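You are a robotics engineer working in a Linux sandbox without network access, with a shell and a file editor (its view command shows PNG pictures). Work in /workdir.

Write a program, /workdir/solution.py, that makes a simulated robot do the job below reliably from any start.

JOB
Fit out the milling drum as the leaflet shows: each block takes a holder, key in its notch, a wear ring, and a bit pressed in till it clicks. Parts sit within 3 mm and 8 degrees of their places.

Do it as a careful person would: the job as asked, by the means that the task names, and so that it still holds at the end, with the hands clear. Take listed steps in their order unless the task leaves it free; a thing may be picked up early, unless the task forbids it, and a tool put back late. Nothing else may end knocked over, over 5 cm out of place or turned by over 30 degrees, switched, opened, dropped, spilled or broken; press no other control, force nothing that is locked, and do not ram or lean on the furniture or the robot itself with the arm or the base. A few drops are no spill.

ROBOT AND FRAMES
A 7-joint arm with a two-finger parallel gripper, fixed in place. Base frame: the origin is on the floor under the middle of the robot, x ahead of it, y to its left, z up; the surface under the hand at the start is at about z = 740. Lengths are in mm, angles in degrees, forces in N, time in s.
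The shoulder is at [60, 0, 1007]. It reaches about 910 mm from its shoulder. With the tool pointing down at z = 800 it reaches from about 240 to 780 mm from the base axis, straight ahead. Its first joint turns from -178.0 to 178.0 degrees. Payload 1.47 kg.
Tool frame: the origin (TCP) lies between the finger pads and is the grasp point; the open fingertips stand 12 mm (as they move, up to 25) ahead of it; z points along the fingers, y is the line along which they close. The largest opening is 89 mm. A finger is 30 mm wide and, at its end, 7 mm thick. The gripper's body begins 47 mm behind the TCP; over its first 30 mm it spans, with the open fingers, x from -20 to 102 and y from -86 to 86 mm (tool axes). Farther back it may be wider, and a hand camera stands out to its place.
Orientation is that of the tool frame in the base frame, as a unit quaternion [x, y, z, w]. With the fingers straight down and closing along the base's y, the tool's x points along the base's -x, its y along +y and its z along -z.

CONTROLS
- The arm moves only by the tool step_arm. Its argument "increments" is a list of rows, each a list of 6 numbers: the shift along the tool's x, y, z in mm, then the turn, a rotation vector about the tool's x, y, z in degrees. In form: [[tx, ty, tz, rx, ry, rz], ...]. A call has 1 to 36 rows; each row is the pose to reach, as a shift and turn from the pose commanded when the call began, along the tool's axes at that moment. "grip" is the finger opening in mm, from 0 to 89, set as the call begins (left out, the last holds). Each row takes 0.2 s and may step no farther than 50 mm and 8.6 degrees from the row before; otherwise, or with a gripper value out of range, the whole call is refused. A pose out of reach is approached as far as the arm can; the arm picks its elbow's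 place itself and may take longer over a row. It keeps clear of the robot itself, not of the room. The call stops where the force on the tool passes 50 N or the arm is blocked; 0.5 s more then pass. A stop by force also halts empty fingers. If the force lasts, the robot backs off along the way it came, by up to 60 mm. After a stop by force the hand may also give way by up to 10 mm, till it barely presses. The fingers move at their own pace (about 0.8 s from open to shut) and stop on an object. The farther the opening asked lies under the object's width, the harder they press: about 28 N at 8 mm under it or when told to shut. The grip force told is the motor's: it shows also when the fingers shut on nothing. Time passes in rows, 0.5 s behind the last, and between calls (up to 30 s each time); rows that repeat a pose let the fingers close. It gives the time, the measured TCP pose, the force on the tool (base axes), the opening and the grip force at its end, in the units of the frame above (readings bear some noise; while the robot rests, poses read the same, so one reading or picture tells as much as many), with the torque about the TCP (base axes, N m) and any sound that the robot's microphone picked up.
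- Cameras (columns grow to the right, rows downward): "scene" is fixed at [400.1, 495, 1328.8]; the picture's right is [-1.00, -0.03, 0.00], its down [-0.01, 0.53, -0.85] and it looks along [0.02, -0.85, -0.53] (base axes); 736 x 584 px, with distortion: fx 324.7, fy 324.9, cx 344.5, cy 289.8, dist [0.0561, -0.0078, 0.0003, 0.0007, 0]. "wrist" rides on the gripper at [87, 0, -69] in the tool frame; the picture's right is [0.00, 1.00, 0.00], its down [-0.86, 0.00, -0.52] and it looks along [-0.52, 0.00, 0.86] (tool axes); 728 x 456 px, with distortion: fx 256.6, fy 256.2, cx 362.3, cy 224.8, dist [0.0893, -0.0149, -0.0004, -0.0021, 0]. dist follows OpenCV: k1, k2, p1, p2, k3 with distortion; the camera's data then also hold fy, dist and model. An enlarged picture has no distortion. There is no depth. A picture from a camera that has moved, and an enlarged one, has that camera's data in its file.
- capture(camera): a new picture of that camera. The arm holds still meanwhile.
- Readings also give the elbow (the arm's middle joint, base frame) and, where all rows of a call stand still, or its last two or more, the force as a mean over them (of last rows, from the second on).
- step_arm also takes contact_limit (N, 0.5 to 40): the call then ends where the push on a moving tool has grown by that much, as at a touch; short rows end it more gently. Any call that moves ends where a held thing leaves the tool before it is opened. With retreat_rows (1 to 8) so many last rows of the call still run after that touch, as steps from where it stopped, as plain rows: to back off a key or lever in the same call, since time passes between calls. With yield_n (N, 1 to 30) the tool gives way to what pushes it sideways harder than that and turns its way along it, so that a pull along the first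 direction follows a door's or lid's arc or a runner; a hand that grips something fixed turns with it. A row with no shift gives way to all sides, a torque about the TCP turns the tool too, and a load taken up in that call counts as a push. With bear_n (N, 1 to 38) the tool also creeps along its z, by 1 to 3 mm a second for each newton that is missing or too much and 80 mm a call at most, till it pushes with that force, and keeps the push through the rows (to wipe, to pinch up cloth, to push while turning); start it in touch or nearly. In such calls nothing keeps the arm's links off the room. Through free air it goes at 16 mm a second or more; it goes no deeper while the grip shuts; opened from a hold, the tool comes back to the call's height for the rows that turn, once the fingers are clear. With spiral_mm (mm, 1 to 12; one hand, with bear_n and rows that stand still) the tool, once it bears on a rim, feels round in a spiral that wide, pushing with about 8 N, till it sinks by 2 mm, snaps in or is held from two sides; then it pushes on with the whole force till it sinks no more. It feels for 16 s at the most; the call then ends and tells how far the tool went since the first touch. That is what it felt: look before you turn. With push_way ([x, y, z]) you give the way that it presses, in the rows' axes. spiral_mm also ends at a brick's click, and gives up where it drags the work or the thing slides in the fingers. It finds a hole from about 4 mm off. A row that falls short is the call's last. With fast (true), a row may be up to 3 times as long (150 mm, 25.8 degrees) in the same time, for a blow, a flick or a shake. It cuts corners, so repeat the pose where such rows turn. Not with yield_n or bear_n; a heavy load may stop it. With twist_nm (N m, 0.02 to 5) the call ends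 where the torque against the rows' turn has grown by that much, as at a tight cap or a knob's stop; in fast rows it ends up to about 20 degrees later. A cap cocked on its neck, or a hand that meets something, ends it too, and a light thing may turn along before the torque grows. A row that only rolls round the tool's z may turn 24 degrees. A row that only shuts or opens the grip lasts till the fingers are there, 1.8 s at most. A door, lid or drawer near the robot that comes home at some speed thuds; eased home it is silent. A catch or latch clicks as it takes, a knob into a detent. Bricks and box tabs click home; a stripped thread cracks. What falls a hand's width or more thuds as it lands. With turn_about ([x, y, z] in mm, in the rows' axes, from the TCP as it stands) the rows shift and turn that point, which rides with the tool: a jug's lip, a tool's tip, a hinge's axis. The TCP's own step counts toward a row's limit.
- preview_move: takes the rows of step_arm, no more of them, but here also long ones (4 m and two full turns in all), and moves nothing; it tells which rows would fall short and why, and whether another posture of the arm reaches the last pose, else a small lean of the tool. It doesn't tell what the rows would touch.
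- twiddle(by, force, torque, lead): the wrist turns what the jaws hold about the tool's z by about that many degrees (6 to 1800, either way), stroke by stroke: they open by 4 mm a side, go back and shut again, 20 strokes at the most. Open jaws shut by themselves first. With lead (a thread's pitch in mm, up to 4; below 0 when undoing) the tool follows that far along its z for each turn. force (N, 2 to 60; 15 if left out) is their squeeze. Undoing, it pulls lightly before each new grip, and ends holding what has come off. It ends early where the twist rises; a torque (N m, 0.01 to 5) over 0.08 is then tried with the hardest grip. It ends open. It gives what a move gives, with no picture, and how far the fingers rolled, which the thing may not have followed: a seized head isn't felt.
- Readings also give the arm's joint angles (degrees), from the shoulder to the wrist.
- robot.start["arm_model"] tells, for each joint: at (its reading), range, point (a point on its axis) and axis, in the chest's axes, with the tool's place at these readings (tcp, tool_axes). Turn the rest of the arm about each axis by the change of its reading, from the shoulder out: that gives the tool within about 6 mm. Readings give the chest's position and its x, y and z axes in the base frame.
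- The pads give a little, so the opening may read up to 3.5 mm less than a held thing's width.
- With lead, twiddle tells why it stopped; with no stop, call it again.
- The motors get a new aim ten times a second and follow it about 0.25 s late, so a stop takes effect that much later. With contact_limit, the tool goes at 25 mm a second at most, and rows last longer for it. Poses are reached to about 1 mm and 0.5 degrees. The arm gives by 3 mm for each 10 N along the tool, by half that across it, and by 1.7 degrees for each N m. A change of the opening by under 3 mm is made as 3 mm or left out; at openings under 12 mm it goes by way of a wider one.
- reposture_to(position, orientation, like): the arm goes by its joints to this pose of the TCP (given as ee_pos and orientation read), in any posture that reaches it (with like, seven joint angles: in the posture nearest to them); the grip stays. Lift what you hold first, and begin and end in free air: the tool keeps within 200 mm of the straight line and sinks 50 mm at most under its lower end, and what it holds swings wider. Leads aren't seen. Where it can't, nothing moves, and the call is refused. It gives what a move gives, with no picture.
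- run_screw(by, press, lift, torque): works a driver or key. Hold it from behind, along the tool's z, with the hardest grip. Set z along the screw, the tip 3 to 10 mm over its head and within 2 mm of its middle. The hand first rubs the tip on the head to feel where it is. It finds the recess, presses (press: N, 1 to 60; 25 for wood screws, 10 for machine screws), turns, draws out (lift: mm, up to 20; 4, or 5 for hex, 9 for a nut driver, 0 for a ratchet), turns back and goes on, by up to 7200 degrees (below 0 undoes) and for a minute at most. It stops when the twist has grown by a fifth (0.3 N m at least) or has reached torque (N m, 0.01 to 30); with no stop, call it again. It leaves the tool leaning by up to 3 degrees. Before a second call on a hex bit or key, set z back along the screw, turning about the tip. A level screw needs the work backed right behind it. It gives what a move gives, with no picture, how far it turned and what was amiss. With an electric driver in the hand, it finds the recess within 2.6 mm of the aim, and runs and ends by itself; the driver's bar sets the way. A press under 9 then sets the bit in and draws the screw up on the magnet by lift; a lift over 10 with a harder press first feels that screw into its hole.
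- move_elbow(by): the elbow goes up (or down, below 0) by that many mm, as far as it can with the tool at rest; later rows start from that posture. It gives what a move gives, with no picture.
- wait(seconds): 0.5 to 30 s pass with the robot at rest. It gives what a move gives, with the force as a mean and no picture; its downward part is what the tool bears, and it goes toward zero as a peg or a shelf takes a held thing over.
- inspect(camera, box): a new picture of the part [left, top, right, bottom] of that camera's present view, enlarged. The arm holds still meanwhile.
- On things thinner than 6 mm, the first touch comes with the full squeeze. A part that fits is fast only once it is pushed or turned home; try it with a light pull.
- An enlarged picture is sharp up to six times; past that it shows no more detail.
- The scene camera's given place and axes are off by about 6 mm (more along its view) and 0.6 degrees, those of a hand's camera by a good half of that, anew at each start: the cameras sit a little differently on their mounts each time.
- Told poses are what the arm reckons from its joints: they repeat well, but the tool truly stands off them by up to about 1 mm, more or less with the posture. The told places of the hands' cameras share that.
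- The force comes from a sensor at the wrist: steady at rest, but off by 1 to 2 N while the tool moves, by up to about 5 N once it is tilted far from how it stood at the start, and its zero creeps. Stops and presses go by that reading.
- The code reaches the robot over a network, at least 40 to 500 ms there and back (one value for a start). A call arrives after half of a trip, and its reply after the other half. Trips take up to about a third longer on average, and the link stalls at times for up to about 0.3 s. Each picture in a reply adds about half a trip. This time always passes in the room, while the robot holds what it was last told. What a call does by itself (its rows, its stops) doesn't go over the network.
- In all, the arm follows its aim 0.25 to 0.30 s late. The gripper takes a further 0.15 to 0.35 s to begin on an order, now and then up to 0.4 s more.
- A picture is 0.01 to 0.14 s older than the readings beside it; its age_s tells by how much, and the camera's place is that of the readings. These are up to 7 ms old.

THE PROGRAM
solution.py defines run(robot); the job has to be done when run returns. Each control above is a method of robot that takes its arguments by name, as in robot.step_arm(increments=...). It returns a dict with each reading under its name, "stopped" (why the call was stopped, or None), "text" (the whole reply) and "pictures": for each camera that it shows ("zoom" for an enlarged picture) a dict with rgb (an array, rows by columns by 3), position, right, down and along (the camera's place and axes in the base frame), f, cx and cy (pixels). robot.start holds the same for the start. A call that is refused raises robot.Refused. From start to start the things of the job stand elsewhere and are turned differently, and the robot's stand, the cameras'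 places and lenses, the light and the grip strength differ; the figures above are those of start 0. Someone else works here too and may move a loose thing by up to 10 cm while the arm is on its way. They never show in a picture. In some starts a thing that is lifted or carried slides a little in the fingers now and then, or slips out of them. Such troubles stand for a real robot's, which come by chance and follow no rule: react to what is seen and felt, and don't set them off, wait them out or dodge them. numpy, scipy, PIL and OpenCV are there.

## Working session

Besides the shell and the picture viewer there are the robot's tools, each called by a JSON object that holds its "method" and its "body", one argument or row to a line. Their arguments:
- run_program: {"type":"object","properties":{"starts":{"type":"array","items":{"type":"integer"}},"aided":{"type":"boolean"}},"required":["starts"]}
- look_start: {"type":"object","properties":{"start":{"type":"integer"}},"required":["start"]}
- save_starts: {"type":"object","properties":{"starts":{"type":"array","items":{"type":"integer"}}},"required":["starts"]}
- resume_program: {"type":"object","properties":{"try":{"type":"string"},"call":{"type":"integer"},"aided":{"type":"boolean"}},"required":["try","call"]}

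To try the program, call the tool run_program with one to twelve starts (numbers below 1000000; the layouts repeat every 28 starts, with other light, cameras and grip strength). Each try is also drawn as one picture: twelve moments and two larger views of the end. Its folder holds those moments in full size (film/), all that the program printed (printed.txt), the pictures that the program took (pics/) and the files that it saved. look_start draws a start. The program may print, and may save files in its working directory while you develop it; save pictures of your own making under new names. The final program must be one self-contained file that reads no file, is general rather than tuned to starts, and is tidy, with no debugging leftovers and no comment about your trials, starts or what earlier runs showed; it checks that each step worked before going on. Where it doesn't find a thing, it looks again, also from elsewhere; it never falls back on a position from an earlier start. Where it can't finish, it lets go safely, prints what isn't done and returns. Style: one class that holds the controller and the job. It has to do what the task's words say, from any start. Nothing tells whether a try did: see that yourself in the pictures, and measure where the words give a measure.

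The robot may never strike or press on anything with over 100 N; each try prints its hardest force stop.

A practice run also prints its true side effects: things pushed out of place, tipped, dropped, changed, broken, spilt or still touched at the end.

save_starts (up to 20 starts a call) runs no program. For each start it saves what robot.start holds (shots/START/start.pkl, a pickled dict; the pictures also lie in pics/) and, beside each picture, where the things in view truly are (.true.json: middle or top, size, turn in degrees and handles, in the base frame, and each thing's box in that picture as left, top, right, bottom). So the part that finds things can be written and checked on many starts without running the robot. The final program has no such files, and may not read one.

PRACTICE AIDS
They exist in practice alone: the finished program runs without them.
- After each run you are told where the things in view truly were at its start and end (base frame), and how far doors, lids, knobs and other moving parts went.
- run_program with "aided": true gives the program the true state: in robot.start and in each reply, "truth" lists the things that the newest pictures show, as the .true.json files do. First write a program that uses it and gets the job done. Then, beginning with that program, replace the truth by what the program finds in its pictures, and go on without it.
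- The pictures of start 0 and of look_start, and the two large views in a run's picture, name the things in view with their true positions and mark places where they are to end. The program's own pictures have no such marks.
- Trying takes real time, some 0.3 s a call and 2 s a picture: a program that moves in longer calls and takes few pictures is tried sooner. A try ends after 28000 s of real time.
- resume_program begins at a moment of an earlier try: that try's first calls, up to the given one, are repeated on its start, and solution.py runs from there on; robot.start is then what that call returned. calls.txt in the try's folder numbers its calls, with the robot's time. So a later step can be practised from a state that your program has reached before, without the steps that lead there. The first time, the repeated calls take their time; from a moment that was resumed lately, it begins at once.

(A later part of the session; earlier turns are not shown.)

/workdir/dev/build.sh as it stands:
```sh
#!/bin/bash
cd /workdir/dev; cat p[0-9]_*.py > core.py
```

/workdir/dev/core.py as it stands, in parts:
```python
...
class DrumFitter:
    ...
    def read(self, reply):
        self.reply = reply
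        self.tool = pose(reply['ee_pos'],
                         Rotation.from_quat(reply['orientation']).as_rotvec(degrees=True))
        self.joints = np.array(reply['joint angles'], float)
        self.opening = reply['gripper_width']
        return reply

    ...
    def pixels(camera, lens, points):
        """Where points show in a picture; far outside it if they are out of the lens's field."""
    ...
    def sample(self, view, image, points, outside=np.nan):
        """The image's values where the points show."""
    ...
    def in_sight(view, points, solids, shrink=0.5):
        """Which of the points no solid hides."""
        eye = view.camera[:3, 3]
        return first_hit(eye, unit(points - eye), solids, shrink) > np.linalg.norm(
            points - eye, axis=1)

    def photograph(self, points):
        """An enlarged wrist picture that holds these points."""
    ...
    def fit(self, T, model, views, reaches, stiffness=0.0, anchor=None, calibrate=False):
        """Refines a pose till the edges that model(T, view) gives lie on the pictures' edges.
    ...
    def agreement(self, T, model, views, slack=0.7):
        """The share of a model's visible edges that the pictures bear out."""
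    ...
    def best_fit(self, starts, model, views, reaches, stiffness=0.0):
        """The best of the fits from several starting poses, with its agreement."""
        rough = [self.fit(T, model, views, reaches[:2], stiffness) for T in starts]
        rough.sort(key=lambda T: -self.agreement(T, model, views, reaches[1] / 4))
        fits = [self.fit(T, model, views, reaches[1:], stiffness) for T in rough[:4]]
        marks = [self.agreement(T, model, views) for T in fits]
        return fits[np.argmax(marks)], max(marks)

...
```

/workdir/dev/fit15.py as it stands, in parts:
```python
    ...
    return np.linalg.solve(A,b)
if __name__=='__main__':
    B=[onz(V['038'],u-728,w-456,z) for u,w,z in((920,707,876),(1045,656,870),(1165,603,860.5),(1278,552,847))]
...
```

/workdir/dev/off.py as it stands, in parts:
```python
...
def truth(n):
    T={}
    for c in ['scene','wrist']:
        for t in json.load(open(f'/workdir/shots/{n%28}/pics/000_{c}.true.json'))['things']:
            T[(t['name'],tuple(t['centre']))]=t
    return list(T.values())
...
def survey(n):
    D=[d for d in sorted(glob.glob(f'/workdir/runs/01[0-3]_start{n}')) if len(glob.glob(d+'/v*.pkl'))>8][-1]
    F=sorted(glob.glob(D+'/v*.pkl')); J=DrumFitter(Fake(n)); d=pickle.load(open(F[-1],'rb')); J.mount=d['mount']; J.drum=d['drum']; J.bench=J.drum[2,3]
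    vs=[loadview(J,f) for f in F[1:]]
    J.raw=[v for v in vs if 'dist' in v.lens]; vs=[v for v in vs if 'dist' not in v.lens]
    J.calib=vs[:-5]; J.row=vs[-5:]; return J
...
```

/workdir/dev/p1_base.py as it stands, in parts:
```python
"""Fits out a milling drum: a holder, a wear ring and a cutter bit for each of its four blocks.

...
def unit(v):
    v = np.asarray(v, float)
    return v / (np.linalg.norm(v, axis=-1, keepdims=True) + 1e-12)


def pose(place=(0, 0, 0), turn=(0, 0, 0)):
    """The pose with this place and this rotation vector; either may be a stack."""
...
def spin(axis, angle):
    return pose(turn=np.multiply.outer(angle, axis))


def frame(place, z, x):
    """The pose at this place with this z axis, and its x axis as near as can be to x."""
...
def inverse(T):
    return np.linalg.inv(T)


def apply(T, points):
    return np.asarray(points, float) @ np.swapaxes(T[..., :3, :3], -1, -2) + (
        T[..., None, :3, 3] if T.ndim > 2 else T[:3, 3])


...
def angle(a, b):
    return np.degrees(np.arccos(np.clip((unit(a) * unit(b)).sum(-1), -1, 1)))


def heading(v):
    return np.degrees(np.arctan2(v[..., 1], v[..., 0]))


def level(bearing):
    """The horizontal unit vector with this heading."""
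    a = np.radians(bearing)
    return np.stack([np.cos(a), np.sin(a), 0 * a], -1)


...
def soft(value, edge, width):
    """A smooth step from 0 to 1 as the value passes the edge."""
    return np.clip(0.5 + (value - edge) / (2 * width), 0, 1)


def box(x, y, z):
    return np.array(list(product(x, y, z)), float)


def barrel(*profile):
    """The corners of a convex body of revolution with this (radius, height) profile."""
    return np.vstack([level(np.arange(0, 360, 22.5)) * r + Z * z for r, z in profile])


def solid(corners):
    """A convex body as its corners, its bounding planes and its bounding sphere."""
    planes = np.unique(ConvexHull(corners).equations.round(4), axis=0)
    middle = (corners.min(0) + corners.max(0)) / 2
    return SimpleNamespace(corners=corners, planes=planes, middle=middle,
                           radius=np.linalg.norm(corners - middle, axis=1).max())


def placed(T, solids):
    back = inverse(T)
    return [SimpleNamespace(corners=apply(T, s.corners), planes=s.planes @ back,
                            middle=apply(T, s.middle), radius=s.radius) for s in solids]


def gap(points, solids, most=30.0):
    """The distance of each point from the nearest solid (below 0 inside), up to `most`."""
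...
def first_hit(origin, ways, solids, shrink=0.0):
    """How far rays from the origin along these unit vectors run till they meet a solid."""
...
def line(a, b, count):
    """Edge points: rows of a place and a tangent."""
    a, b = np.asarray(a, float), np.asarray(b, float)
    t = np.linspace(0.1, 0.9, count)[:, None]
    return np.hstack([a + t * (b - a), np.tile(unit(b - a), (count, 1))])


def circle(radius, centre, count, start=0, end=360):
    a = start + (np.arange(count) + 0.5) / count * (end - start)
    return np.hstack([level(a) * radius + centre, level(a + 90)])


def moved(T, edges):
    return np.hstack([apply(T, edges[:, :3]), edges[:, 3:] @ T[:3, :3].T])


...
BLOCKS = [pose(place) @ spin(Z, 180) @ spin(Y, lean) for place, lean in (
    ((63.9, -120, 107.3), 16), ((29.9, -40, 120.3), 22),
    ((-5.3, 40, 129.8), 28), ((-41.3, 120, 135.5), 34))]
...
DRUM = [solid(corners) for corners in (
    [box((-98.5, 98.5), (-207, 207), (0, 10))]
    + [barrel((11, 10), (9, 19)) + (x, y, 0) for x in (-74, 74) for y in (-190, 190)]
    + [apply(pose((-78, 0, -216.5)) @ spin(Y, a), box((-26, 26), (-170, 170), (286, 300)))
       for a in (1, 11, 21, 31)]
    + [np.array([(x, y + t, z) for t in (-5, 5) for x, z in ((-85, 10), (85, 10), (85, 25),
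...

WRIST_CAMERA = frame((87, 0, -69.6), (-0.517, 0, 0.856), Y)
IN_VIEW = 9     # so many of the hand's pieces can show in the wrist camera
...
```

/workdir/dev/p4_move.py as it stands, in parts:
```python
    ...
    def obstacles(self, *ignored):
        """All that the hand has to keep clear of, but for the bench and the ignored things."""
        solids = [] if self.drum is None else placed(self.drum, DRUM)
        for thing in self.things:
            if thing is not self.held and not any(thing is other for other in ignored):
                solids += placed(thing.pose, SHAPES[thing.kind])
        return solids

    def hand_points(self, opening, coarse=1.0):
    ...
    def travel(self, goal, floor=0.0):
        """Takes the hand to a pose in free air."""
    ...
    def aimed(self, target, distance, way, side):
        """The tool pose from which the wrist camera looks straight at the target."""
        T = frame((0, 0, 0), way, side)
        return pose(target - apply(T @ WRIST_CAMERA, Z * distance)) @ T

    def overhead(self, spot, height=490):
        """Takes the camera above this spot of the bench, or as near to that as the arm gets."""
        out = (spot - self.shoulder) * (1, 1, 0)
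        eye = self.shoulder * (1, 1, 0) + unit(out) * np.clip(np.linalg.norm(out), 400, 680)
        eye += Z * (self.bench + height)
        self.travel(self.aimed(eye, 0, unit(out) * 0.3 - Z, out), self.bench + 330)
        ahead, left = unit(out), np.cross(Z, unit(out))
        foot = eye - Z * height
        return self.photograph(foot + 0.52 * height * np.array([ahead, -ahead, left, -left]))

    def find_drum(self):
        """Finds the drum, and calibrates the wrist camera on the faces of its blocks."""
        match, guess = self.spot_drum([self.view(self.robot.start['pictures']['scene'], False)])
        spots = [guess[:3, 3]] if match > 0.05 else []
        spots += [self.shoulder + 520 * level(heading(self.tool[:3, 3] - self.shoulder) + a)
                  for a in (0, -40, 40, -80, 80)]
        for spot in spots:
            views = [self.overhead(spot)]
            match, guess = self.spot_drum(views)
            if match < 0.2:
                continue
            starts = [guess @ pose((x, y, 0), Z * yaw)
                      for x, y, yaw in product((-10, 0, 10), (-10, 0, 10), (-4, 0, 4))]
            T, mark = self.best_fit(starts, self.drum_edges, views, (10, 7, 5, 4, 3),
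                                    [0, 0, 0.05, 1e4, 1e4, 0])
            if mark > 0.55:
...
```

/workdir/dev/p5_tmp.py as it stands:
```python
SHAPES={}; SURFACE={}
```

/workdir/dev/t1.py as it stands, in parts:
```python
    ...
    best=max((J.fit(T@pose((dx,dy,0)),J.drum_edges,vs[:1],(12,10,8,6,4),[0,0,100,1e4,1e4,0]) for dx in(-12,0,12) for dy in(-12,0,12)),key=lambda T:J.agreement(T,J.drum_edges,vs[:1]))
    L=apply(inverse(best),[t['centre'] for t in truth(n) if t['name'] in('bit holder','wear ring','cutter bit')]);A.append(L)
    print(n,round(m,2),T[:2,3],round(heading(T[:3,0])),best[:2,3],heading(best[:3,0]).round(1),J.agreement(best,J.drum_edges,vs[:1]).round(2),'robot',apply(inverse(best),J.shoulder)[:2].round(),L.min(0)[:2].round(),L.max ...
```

View /workdir/view/a.png

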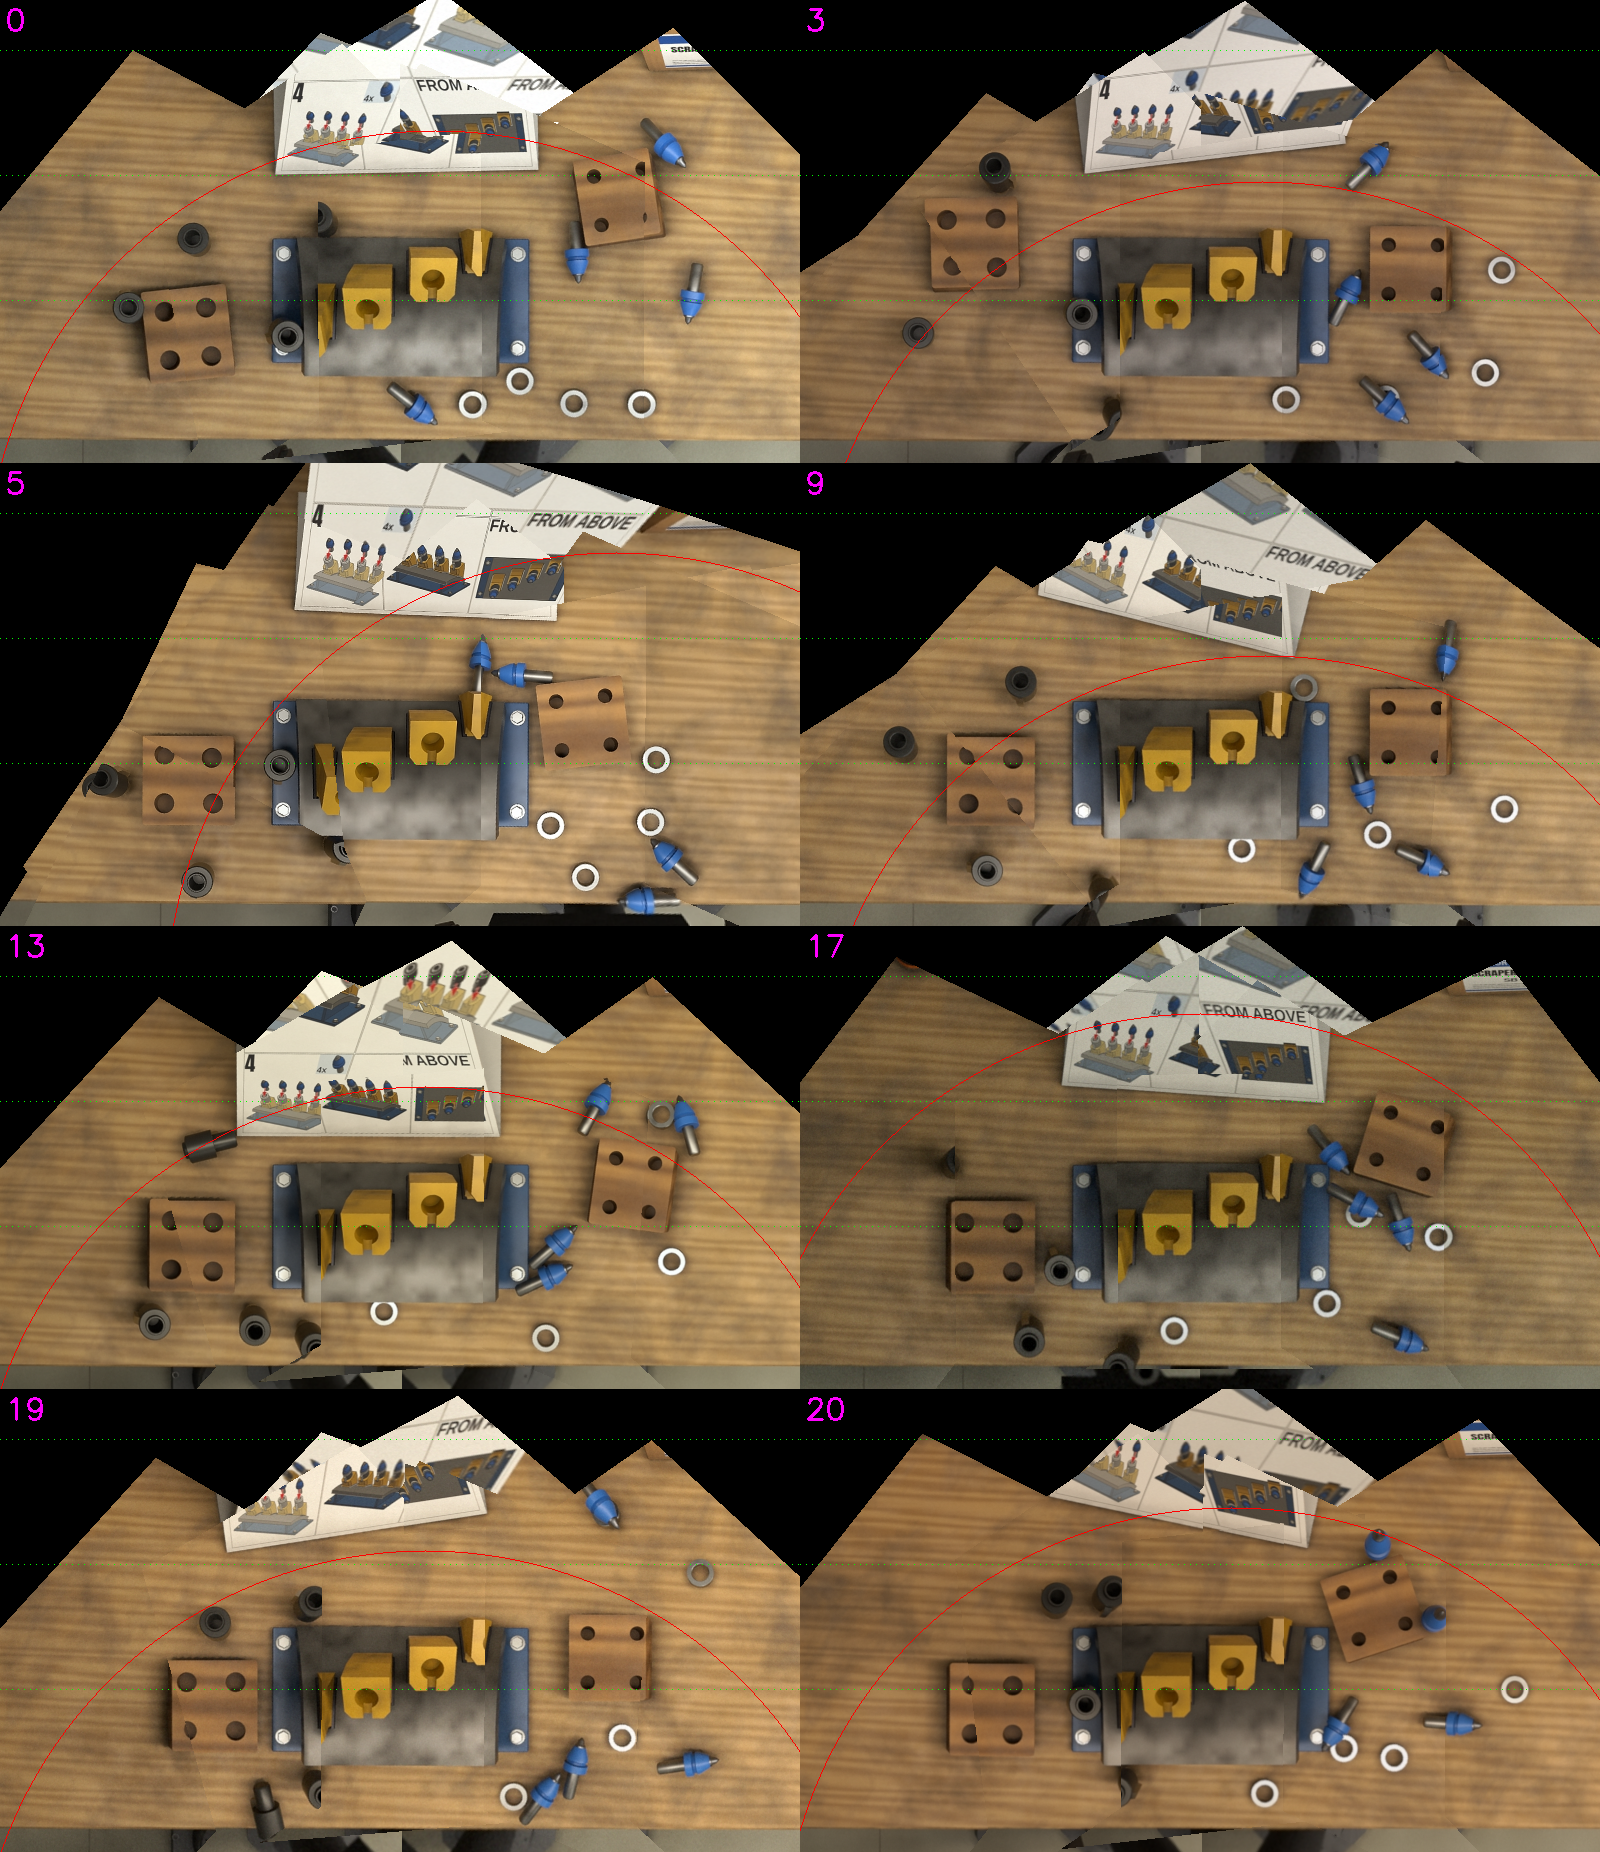

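```bash
cd /workdir/dev; rm p5_tmp.py
python3 - <<'E'
s=open('p1_base.py').read()
s=s.replace('''WRIST_CAMERA = frame(''','''# The bench top reaches this far in the drum's frame; its back strip holds stores.
BENCH_X, BENCH_Y = (-220, 365), (-640, 640)
STORES = [solid(box((365, 800), (-900, 900), (0, 240))), solid(box((500, 800), (-900, 900), (0, 900)))]

# A part's frame lies in its underside with z along its axis; a holder's key is on its x side.
KEY = np.array([(x, y, z) for y in (-5, 5)
                for x, z in ((12, 23), (27, 23), (27, 60.4), (21.4, 67), (12, 67))], float)
KEY_EDGES = np.vstack(
    [line((a, y, b), (c, y, d), count) for y in (-5, 5) for a, b, c, d, count in (
        (27, 25, 27, 60.4, 8), (27, 60.4, 21.5, 67, 3), (21.5, 36, 21.5, 67, 6), (15, 24, 27, 24, 3))]
    + [line((x, -5, z), (x, 5, z), 3) for x, z in ((27, 60.4), (21.9, 67), (27, 23))])
PROFILES = {
    'holder': [((11.7, 0), (13.7, 2), (13.7, 35)), ((22, 35), (22, 75.5), (20.5, 77)),
               ((13.4, 77), (13.4, 82), (12.4, 83))],
    'ring': [((22, 0), (22, 10))],
    'bit': [((8, 0), (9.7, 2), (9.7, 44)), ((19, 44), (19, 55.5)), ((15, 55.5), (15, 62)),
            ((17.2, 62), (9, 83)), ((8.5, 83), (5, 92), (0.3, 97))]}
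RIMS = {
    'holder': ((11.7, 0), (13.7, 2), (22, 35), (22, 75.5), (20.5, 77), (13.4, 82), (10.4, 83)),
    'ring': ((21.8, 10), (14.2, 10)),
    'bit': ((8, 0), (19, 44), (19, 55.5), (17.2, 62), (9, 83))}
MIDDLE = {'holder': 50.0, 'ring': 5.0, 'bit': 55.0}
PARTS = tuple(PROFILES)

# The wooden stands: half width, height and the radius of their four holes.
STANDS = {'holder stand': (70, 36, 15), 'bit stand': (65, 40, 11.2)}
LEAFLET_TOP = np.array([112.0, 0, 265])

SHAPES = {kind: [solid(barrel(*piece)) for piece in pieces] for kind, pieces in PROFILES.items()}
SURFACE = {kind: np.vstack([s.corners for s in solids]) for kind, solids in SHAPES.items()}
SHAPES['key'] = [solid(KEY)]
SHAPES['leaflet'] = [solid(np.array([p + Y * y for y in (-210, 210)
                                     for p in (0 * X, LEAFLET_TOP, 193 * X)]))]
SHAPES.update({kind: [solid(box((-half, half), (-half, half), (0, height)))]
               for kind, (half, height, _) in STANDS.items()})
EDGES = {kind: np.vstack([circle(r, Z * z, int(r) + 8) for r, z in rims])
         for kind, rims in RIMS.items()}
EDGES['leaflet'] = np.vstack([line(-210 * Y, 210 * Y, 40)] + [
    line(Y * y, Y * y + 0.5 * LEAFLET_TOP, 14) for y in (-210, 210)])
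EDGES.update({kind: np.vstack([moved(spin(Z, a), np.vstack([
    line((half, -half, height), (half, half, height), 8), circle(hole, (37, 37, height), 14)]))
    for a in (0, 90, 180, 270)]) for kind, (half, height, hole) in STANDS.items()})

WRIST_CAMERA = frame(''',1)
open('p1_base.py','w').write(s)

s=open('p4_move.py').read()
s=s.replace('''        solids = [] if self.drum is None else placed(self.drum, DRUM)
        for thing in self.things:
            if thing is not self.held and not any(thing is other for other in ignored):
                solids += placed(thing.pose, SHAPES[thing.kind])
        return solids
''','''        solids = [] if self.drum is None else placed(self.drum, DRUM + STORES)
        for thing in self.things:
            if thing is not self.held and not any(thing is other for other in ignored):
                solids += placed(thing.pose, SHAPES[thing.kind] + SHAPES['key'] * thing.keyed)
        return solids
''')
a=s.index("    def overhead(self"); b=s.index("    def find_drum")
s=s[:a]+'''    def overhead(self, spot, half=250.0, height=490.0):
        """A picture of this patch of the bench from above it, or as near to that as the arm gets."""
        out = (spot - self.shoulder) * (1, 1, 0)
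        distance, out = np.linalg.norm(out), unit(out)
        reach = np.clip(distance, 370, 700)
        eye = self.shoulder * (1, 1, 0) + out * reach + Z * (self.bench + height)
        lean = np.degrees(np.arctan2(distance - reach, height)) + 16
        self.travel(self.aimed(eye, 0, np.tan(np.radians(lean)) * out - Z, out),
                    eye[2] - 160)
        left = np.cross(Z, out)
        return self.photograph(spot * (1, 1, 0) + Z * self.bench
                               + half * np.array([out, -out, left, -left]))

'''+s[b:]
s=s.replace("            views = [self.overhead(spot)]","            views = [self.overhead(spot)]")
open('p4_move.py','w').write(s)
E
cat > p5_find.py <<'E'

    # ------------------------------------------------------------ finding the loose things

    @staticmethod
    def outline(kind, eye):
        """A thing's edges in its own frame, as far as it doesn't hide them from this place."""
        edges = [EDGES[kind]]
        for piece in PROFILES.get(kind, ()):
            for (r0, z0), (r1, z1) in zip(piece, piece[1:]):
                side = (r0 + (r1 - r0) * (eye[2] - z0) / (z1 - z0)) / (np.hypot(*eye[:2]) + 1e-6)
                if z1 - z0 > 4 and abs(side) < 0.97 and kind != 'ring':
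                    edges += [line(r0 * out + Z * z0, r1 * out + Z * z1, int((z1 - z0) / 4) + 1)
                              for out in level(heading(eye) + np.degrees(np.arccos(side)) * np.array([1, -1]))]
        edges = np.vstack(edges)
        rays = edges[:, :3] - eye
        return edges[first_hit(eye, unit(rays), SHAPES[kind], 0.25) > np.linalg.norm(rays, axis=1)]

    def model(self, kind, near, *ignored):
        """The function that gives the visible edges of such a thing, if it lies about there."""
        others = [s for s in self.obstacles(*ignored)
                  if np.linalg.norm(s.middle - near) < s.radius + 200]

        def edges(T, view):
            found = moved(T, self.outline(kind, apply(inverse(T), view.camera[:3, 3])))
            return found[self.in_sight(view, found[:, :3], view.hand + others, 1.0)]
        return edges

    def add(self, kind, T):
        thing = SimpleNamespace(kind=kind, pose=T, keyed=False, in_hand=None, block=None, tries=0)
        self.things.append(thing)
        return thing

    def loose(self, kind):
        return [t for t in self.things if t.kind == kind and t.block is None]

    def missing(self, kind):
        return len(BLOCKS) - sum(t.kind == kind for t in self.things)

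    def grid(self, pitch, heights):
        """Points over the bench, as an array by height, x and y of the drum's frame."""
        z, x, y = np.meshgrid(heights, np.arange(BENCH_X[0] - 50, BENCH_X[1], pitch),
                              np.arange(*BENCH_Y, pitch), indexing='ij')
        return apply(self.drum, np.stack([x, y, z], -1)).astype(np.float32)

    def rays(self, view, step=4):
        """The directions of every so many pixels of an enlarged picture."""
        rows, columns = np.indices(view.rgb.shape[:2])[:, step // 2::step, step // 2::step] - 0.5
        lens = view.lens
        return unit(np.stack([columns - lens['cx'], rows - lens['cy'], 0 * rows + lens['f']], -1)
                    @ view.camera[:3, :3].T)

    def depth(self, view, solids):
        """For each pixel, the distance of the nearest of these solids, with their rims widened."""
        ways = self.rays(view)
        far = first_hit(view.camera[:3, 3], ways.reshape(-1, 3), solids).reshape(ways.shape[:2])
        far = ndimage.minimum_filter(np.minimum(far, 5000), 2).astype(np.float32)
        return cv2.resize(far, view.rgb.shape[1::-1], interpolation=cv2.INTER_NEAREST)

    def on_bench(self, view):
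        """Which pixels look at the bench top."""
        ways, eye = self.rays(view), view.camera[:3, 3]
        spots = eye + ways * ((self.bench - eye[2]) / np.minimum(ways[..., 2:], -1e-3))
        x, y, _ = np.moveaxis(apply(inverse(self.drum), spots), -1, 0)
        inside = (x > BENCH_X[0] + 4) & (x < BENCH_X[1]) & (y > BENCH_Y[0]) & (y < BENCH_Y[1])
        return cv2.resize(inside.astype(np.uint8), view.rgb.shape[1::-1],
                          interpolation=cv2.INTER_NEAREST) > 0

    def tones(self, view):
        """How much brighter and how much bluer than the bench's wood each pixel is (logarithms)."""
        tone = np.log(cv2.GaussianBlur(view.rgb.astype(np.float32), (0, 0), 1.0) + 6)
        bare = self.on_bench(view) & (self.depth(view, view.hand + self.obstacles()) > 4000)
        warm = bare & (tone[..., 0] - tone[..., 2] > 0.4)
        if warm.mean() > 0.1 or self.wood is None:
            self.wood = np.median(tone[warm if warm.any() else bare], axis=0)
        tone -= self.wood
        return tone[..., 1], tone[..., 2] - tone[..., 0]

    def edge_layer(self, views, height, pitch=2.0):
        """The pictures' edges laid onto a level plane and averaged, as doubled-angle vectors."""
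        plane = self.grid(pitch, [height])[0]
        total, count = np.zeros(plane.shape[:2], np.complex64), np.zeros(plane.shape[:2])
        for view in views:
            lab = self.sample(view, cv2.GaussianBlur(view.lab, (0, 0), 0.7), plane)
            slope = np.gradient(lab, axis=0) + 1j * np.gradient(lab, axis=1)
            doubled = (slope ** 2).sum(-1)
            doubled /= np.abs(doubled) + 4
            hidden = self.sample(view, self.depth(view, view.hand + self.obstacles()), plane)
            seen = np.isfinite(doubled) & (
                hidden > np.linalg.norm(plane - view.camera[:3, 3], axis=-1) - 5)
            total[seen] += doubled[seen]
            count += seen
        return plane, total / (count + 0.3)

    @staticmethod
    def match_edges(layer, edges, pitch=2.0):
        """How well these level edges match the layer, for each place of their origin."""
        half = int(np.abs(edges[:, :2]).max() / pitch) + 3
        kernel = np.zeros((2 * half + 1,) * 2, np.complex64)
        np.add.at(kernel, tuple((edges[:, :2] / pitch).round().astype(int).T + half),
                  -(edges[:, 3] + 1j * edges[:, 4]) ** 2 / len(edges))
        return sum(cv2.filter2D(part(layer).astype(np.float32), -1, part(kernel).copy(),
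                                borderType=cv2.BORDER_CONSTANT) for part in (np.real, np.imag))

    def nearest_views(self, views, spot, count=4):
        """The pictures that show this spot best."""
        def cost(view):
            at = self.pixels(view.camera, view.lens, spot[None])[0]
            outside = (at < 10).any() or (at > np.array(view.rgb.shape[1::-1]) - 10).any()
            hidden = not self.in_sight(view, spot[None] + 8 * Z, view.hand + placed(self.drum, DRUM))
            return np.linalg.norm(view.camera[:3, 3] - spot) + 1e4 * (outside or hidden)
        return [view for view in sorted(views, key=cost)[:count] if cost(view) < 1e4]

    def find_leaflet(self, views):
        plane = self.grid(5, [2])[0]
        layers = []
        for view in views:
            bright, blue = self.tones(view)
            layers.append(self.sample(view, soft(bright, 0.05, 0.1) * soft(blue, 0.3, 0.1), plane))
        white = (np.nansum(layers, 0) / np.maximum(np.isfinite(layers).sum(0), 1)).astype(np.float32)
        local = np.stack([*np.mgrid[-260:261:5, -260:261:5], np.zeros((105, 105))], -1)
        best = 0.15, None
        for yaw in range(-40, 41, 2):
            x, y, _ = np.moveaxis(apply(spin(Z, -yaw), local), -1, 0)
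            band = (np.abs(x) < 25) & (np.abs(y) < 250)
            template = band * np.where((x > 0) & (np.abs(y) < 210), 1, -1) / (band.sum() * 0.42)
            match = cv2.filter2D(white, -1, template.astype(np.float32), borderType=cv2.BORDER_CONSTANT)
            at = np.unravel_index(match.argmax(), match.shape)
            if match[at] > best[0]:
                best = match[at], frame(plane[at] - 2 * Z, Z, self.drum[:3, :3] @ level(yaw))
        if best[1] is not None:
            self.add('leaflet', self.fit(best[1], self.model('leaflet', best[1][:3, 3]), views,
                                         (10, 7, 4, 3), [0, 0, 1e3, 1e5, 1e5, 0]))

    def find_stand(self, kind, views):
        height = STANDS[kind][1]
        plane, layer = self.edge_layer(views, height)
        matches = np.array([self.match_edges(layer, moved(spin(Z, yaw), EDGES[kind]))
                            for yaw in range(0, 90, 2)])
        turn, *at = np.unravel_index(matches.argmax(), matches.shape)
        T = frame(plane[tuple(at)] - Z * height, Z, self.drum[:3, :3] @ level(2 * turn))
        model, views = self.model(kind, T[:3, 3]), self.nearest_views(views, plane[tuple(at)])
        T = self.fit(T, model, views, (4, 3, 2), [0, 0, 1, 1e4, 1e4, 0])
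        if self.agreement(T, model, views) > 0.4:
            self.add(kind, T)

    def find_rings(self, views, heights):
        rims = np.vstack([circle(r, 0, 3 * int(r)) for r, _ in RIMS['ring']])
        for height in heights:
            if not self.missing('ring'):
                break
            plane, layer = self.edge_layer(views, height)
            match = self.match_edges(layer, rims)
            peaks = np.argwhere((match == ndimage.maximum_filter(match, 11)) & (match > 0.14))
            for at in sorted(map(tuple, peaks), key=lambda at: -match[at])[:8]:
                if self.missing('ring'):
                    self.try_part('ring', [pose(plane[at] - 10 * Z)], views)

    def evidence(self, views, points):
        """For each point, how the pictures speak for a holder, a bit's head or steel there (to 1)."""
        pro, con = np.zeros((2, *points.shape[:-1], 3), np.float32)
        known = self.obstacles()
        for view in views:
            bright, blue = self.tones(view)
            far = self.depth(view, view.hand + known)
            grey, paint = soft(blue, 0.3, 0.1), soft(blue, 1.05, 0.15)
            dark = soft(bright, -0.85, -0.15)
            like = np.dstack([np.maximum(dark, grey * soft(bright, 0.1, -0.1)) * (1 - paint), paint,
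                              np.maximum(dark, grey) * (1 - paint)])
            plain = (far > 4000) & self.on_bench(view)
            telling = np.dstack([np.maximum(plain, 0.3 * dark),
                                 np.maximum(far > 4000, soft(bright, -0.1, 0.15)), plain])
            like, telling, far = (self.sample(view, image.astype(np.float32), points, 0.0)
                                  for image in (like, like * telling, far))
            seen = (far > np.linalg.norm(points - view.camera[:3, 3], axis=-1))[..., None]
            pro += seen * telling
            con += seen * (1 - like)
        return (pro - 1.5 * con) / (pro + con + 0.5)

    def find_bodies(self, views):
        """Finds holders and bits where the pictures agree on dark or on blue matter."""
        pitch = 5.0
        points = self.grid(pitch, np.arange(2, 175, pitch))
        score = self.evidence(views, points)
        to_cell = pose(-points[0, 0, 0] @ self.drum[:3, :3]) @ frame(0 * Z, Z, X)
        to_cell[:3, :3] = self.drum[:3, :3].T
        for kind, channel in (('bit', 1), ('holder', 0)):
            blob = ndimage.uniform_filter(score[..., channel], 6 if kind == 'holder' else 5)
            for _ in range(10):
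                at = np.unravel_index(blob.argmax(), blob.shape)
                if not self.missing(kind) or blob[at] < 0.05:
                    break
                thing = self.try_part(kind, self.guesses(kind, points[at], score, to_cell, pitch), views)
                blob[np.linalg.norm(points - points[at], axis=-1) < 24] = -1
                if thing:
                    taken = gap(points, placed(thing.pose, SHAPES[kind]))
                    blob[taken < 14] = -1
                    score[taken < 1] = -1

    def guesses(self, kind, spot, score, to_cell, pitch):
        """The poses about this spot in which such a part best fills the space that speaks for it."""
        if kind == 'holder':
            probes = [(barrel((18, 39), (18, 56), (18, 73))[::3], 0, 1.0),
                      (barrel((10, 4), (10, 18))[::4], 0, 0.6)]
            centre = 56
        else:
            probes = [(barrel((15, 47), (14, 62), (7, 78))[::3], 1, 1.0),
                      (barrel((6, 4), (6, 18), (6, 32))[::4], 2, 0.6)]
            centre = 59
        ways = np.vstack([np.sin(np.radians(tilt)) * level(np.linspace(0, 360, count, False))
                          + np.cos(np.radians(tilt)) * Z for tilt, count in (
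            (0, 1), (20, 8), (45, 14), (70, 20), (90, 24), (110, 20), (135, 14), (160, 8), (180, 1))])
        shifts = box(*[np.arange(-10, 11, 5)] * 2, np.arange(-20, 21, 5))
        found = []
        for way in ways:
            T = frame(spot - centre * way, way, (0.3, 0.7, 0.1))
            marks = -0.05 * np.maximum(0, self.bench - 3 - apply(T, SURFACE[kind])[:, 2].min()
                                       - shifts[:, 2])
            for probe, channel, weight in probes:
                cells = (apply(to_cell, apply(T, probe) + shifts[:, None]) / pitch).reshape(-1, 3)
                marks += weight * ndimage.map_coordinates(
                    score[..., channel], cells.T[[2, 0, 1]], order=1, mode='nearest'
                ).reshape(len(shifts), -1).mean(1)
            found.append((marks.max(), pose(shifts[marks.argmax()]) @ T))
        starts = []
        for _, T in sorted(found, key=lambda entry: -entry[0]):
            if len(starts) < 7 and all(angle(T[:3, 2], S[:3, 2]) > 22 for S in starts):
                starts.append(T)
        upright = [T for _, T in (found[0], found[-1])]
        return starts + upright

    def try_part(self, kind, starts, views):
        """Fits such a part from these poses, and keeps it if the pictures bear it out."""
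        spot = apply(starts[0], Z * MIDDLE[kind])
        views = self.nearest_views(views, spot)
        if len(views) < 2:
            return None
        model = self.model(kind, spot)
        if kind == 'ring':
            T, mark = self.best_fit(starts, model, views, (3, 2.5, 2), [0, 0, 0.2, 1, 1, 1])
        else:
            T, mark = self.best_fit(starts, model, views, (8, 6, 5, 4, 3, 2, 2), [0, 0, 0, 0, 0, 1])
        inside = apply(T, SURFACE[kind] * (0.6, 0.6, 1))
        clash = np.minimum(gap(inside, self.obstacles()), inside[:, 2] - self.bench).min()
        self.note(kind, T, mark, clash)
        return self.add(kind, T) if mark > 0.42 and clash > -5 else None

    def note(self, *a):
        pass

    def find_things(self, views, heights=(10,)):
        self.things = [t for t in self.things if t.block is not None or t is self.held]
        self.find_leaflet(views)
        for kind in STANDS:
            self.find_stand(kind, views)
        self.find_bodies(views)
        self.find_rings(views, heights)
E
./build.sh
cat > t4.py <<'E'
from off import *
NAME={'holder':'bit holder','ring':'wear ring','bit':'cutter bit'}
def report(J,tr):
    for k in PARTS:
        for t in tr:
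            if t['name']==NAME[k]:
                c=[(np.linalg.norm(apply(p.pose,Z*t['size'][2]/2)-t['centre']),p) for p in J.things if p.kind==k]
                e,p=min(c,key=lambda x:x[0]) if c else (999,None)
                if e>10: print('   MISSED',k,t['centre'],t['tilt'],apply(inverse(J.drum),t['centre']).round())
                elif e>(4.5 if k=='holder' else 2.2) or abs(angle(p.pose[:3,2],Z)-t['tilt'])>4: print('   off',k,t['centre'],round(e,1),'tilt',t['tilt'],angle(p.pose[:3,2],Z).round())
if __name__=='__main__':
  ims=[]
  for n in map(int,sys.argv[1:]):
    J=survey(n); log=[]; J.note=lambda k,T,m,c: log.append(f"{k[0]}{m:.2f}"+('' if c>-5 else '!')); t=time.time()
    J.find_things(J.row+J.calib[1:])
    print(n,[t.kind for t in J.things if t.kind not in PARTS],' '.join(log),round(time.time()-t,1)); report(J,truth(n))
    for t in J.things:
        if t.kind=='leaflet': print('   leaflet',apply(t.pose,(96.5,0,0)),heading(t.pose[:3,0]).round(1),[(x['centre'],x['yaw']) for x in truth(n) if x['name']=='leaflet'],J.agreement(t.pose,J.model('leaflet',t.pose[:3,3],t),J.row).round(2))
E
python3 t4.py 0 3 13 17
```

```text
0 ['leaflet', 'holder stand', 'bit stand'] b0.68 b0.76 b0.76 b0.77 h0.66 h0.64 h0.70 h0.65 r0.86 r0.89 r0.82 r0.86 8.0
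   MISSED bit [292.0, -750.0, 759.0] 90 [ 245. -424.   18.]
   leaflet [ 628.75 -498.11  740.93] -43.8 [] 0.77
3 ['leaflet', 'holder stand', 'bit stand'] b0.66 b0.72 b0.73 b0.28! h0.63 h0.68 h0.68 h0.61 r0.88 r0.83 r0.77 r0.33 7.6
   MISSED ring [434.0, -198.0, 745.0] 0 [-157. -298.    4.]
   MISSED bit [436.0, -195.0, 763.0] 79 [-155. -295.   22.]
   leaflet [917.66  88.93 740.53] 6.8 [] 0.79
13 ['leaflet', 'holder stand', 'bit stand'] b0.63 b0.68 b0.63 b0.66 h0.63 h0.68 h0.60 h0.63 r0.90 r0.80 r0.81 r0.73 7.5
   MISSED bit [819.0, 170.0, 759.0] 90 [ 159. -459.   19.]
   leaflet [517.27 589.96 739.91] 44.8 [([516.0, 590.0, 873.0], -45.0)] 0.65
17 ['leaflet', 'holder stand', 'bit stand'] b0.59 b0.58 b0.58 b0.69 h0.54 h0.52 h0.62 h0.49 r0.87 r0.71 r0.77 r0.70 7.2
   leaflet [753.32   3.48 740.61] -4.1 [([751.0, 6.0, 873.0], -94.0)] 0.53/workdir/dev/core.py:795: RuntimeWarning: invalid value encountered in divide
  doubled /= np.abs(doubled) + 4
```

```bash
cd /workdir; ls; ls dev runs; wc -l dev/*.py
```

```text
dev
pics
runs
shots
solution.py
start0
view
dev:
__pycache__
build.sh
core.py
dbg.py
fit0.py
fit15.py
fitdrum.py
fitparts.py
grid.py
lib.py
m.py
mont.py
off.py
p1_base.py
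p2_arm.py
p3_cam.py
p4_move.py
p5_find.py
t1.py
t2.py
t3.py
t4.py
tri.py
x15.npy
x_drum.npy

runs:
002_start1
004_start3
005_start3
006_start3
007_start15
008_start12
009_start12
009_start5
010_start12
011_start0
011_start11
011_start13
011_start17
011_start18
011_start19
011_start20
011_start27
011_start3
011_start5
011_start8
011_start9
   965 dev/core.py
    12 dev/dbg.py
    49 dev/fit0.py
    45 dev/fit15.py
    24 dev/fitdrum.py
    43 dev/fitparts.py
    21 dev/grid.py
    41 dev/lib.py
    11 dev/m.py
    16 dev/mont.py
    35 dev/off.py
   257 dev/p1_base.py
   108 dev/p2_arm.py
   180 dev/p3_cam.py
   164 dev/p4_move.py
   256 dev/p5_find.py
     9 dev/t1.py
     6 dev/t2.py
     8 dev/t3.py
    18 dev/t4.py
    32 dev/tri.py
  2300 total
```

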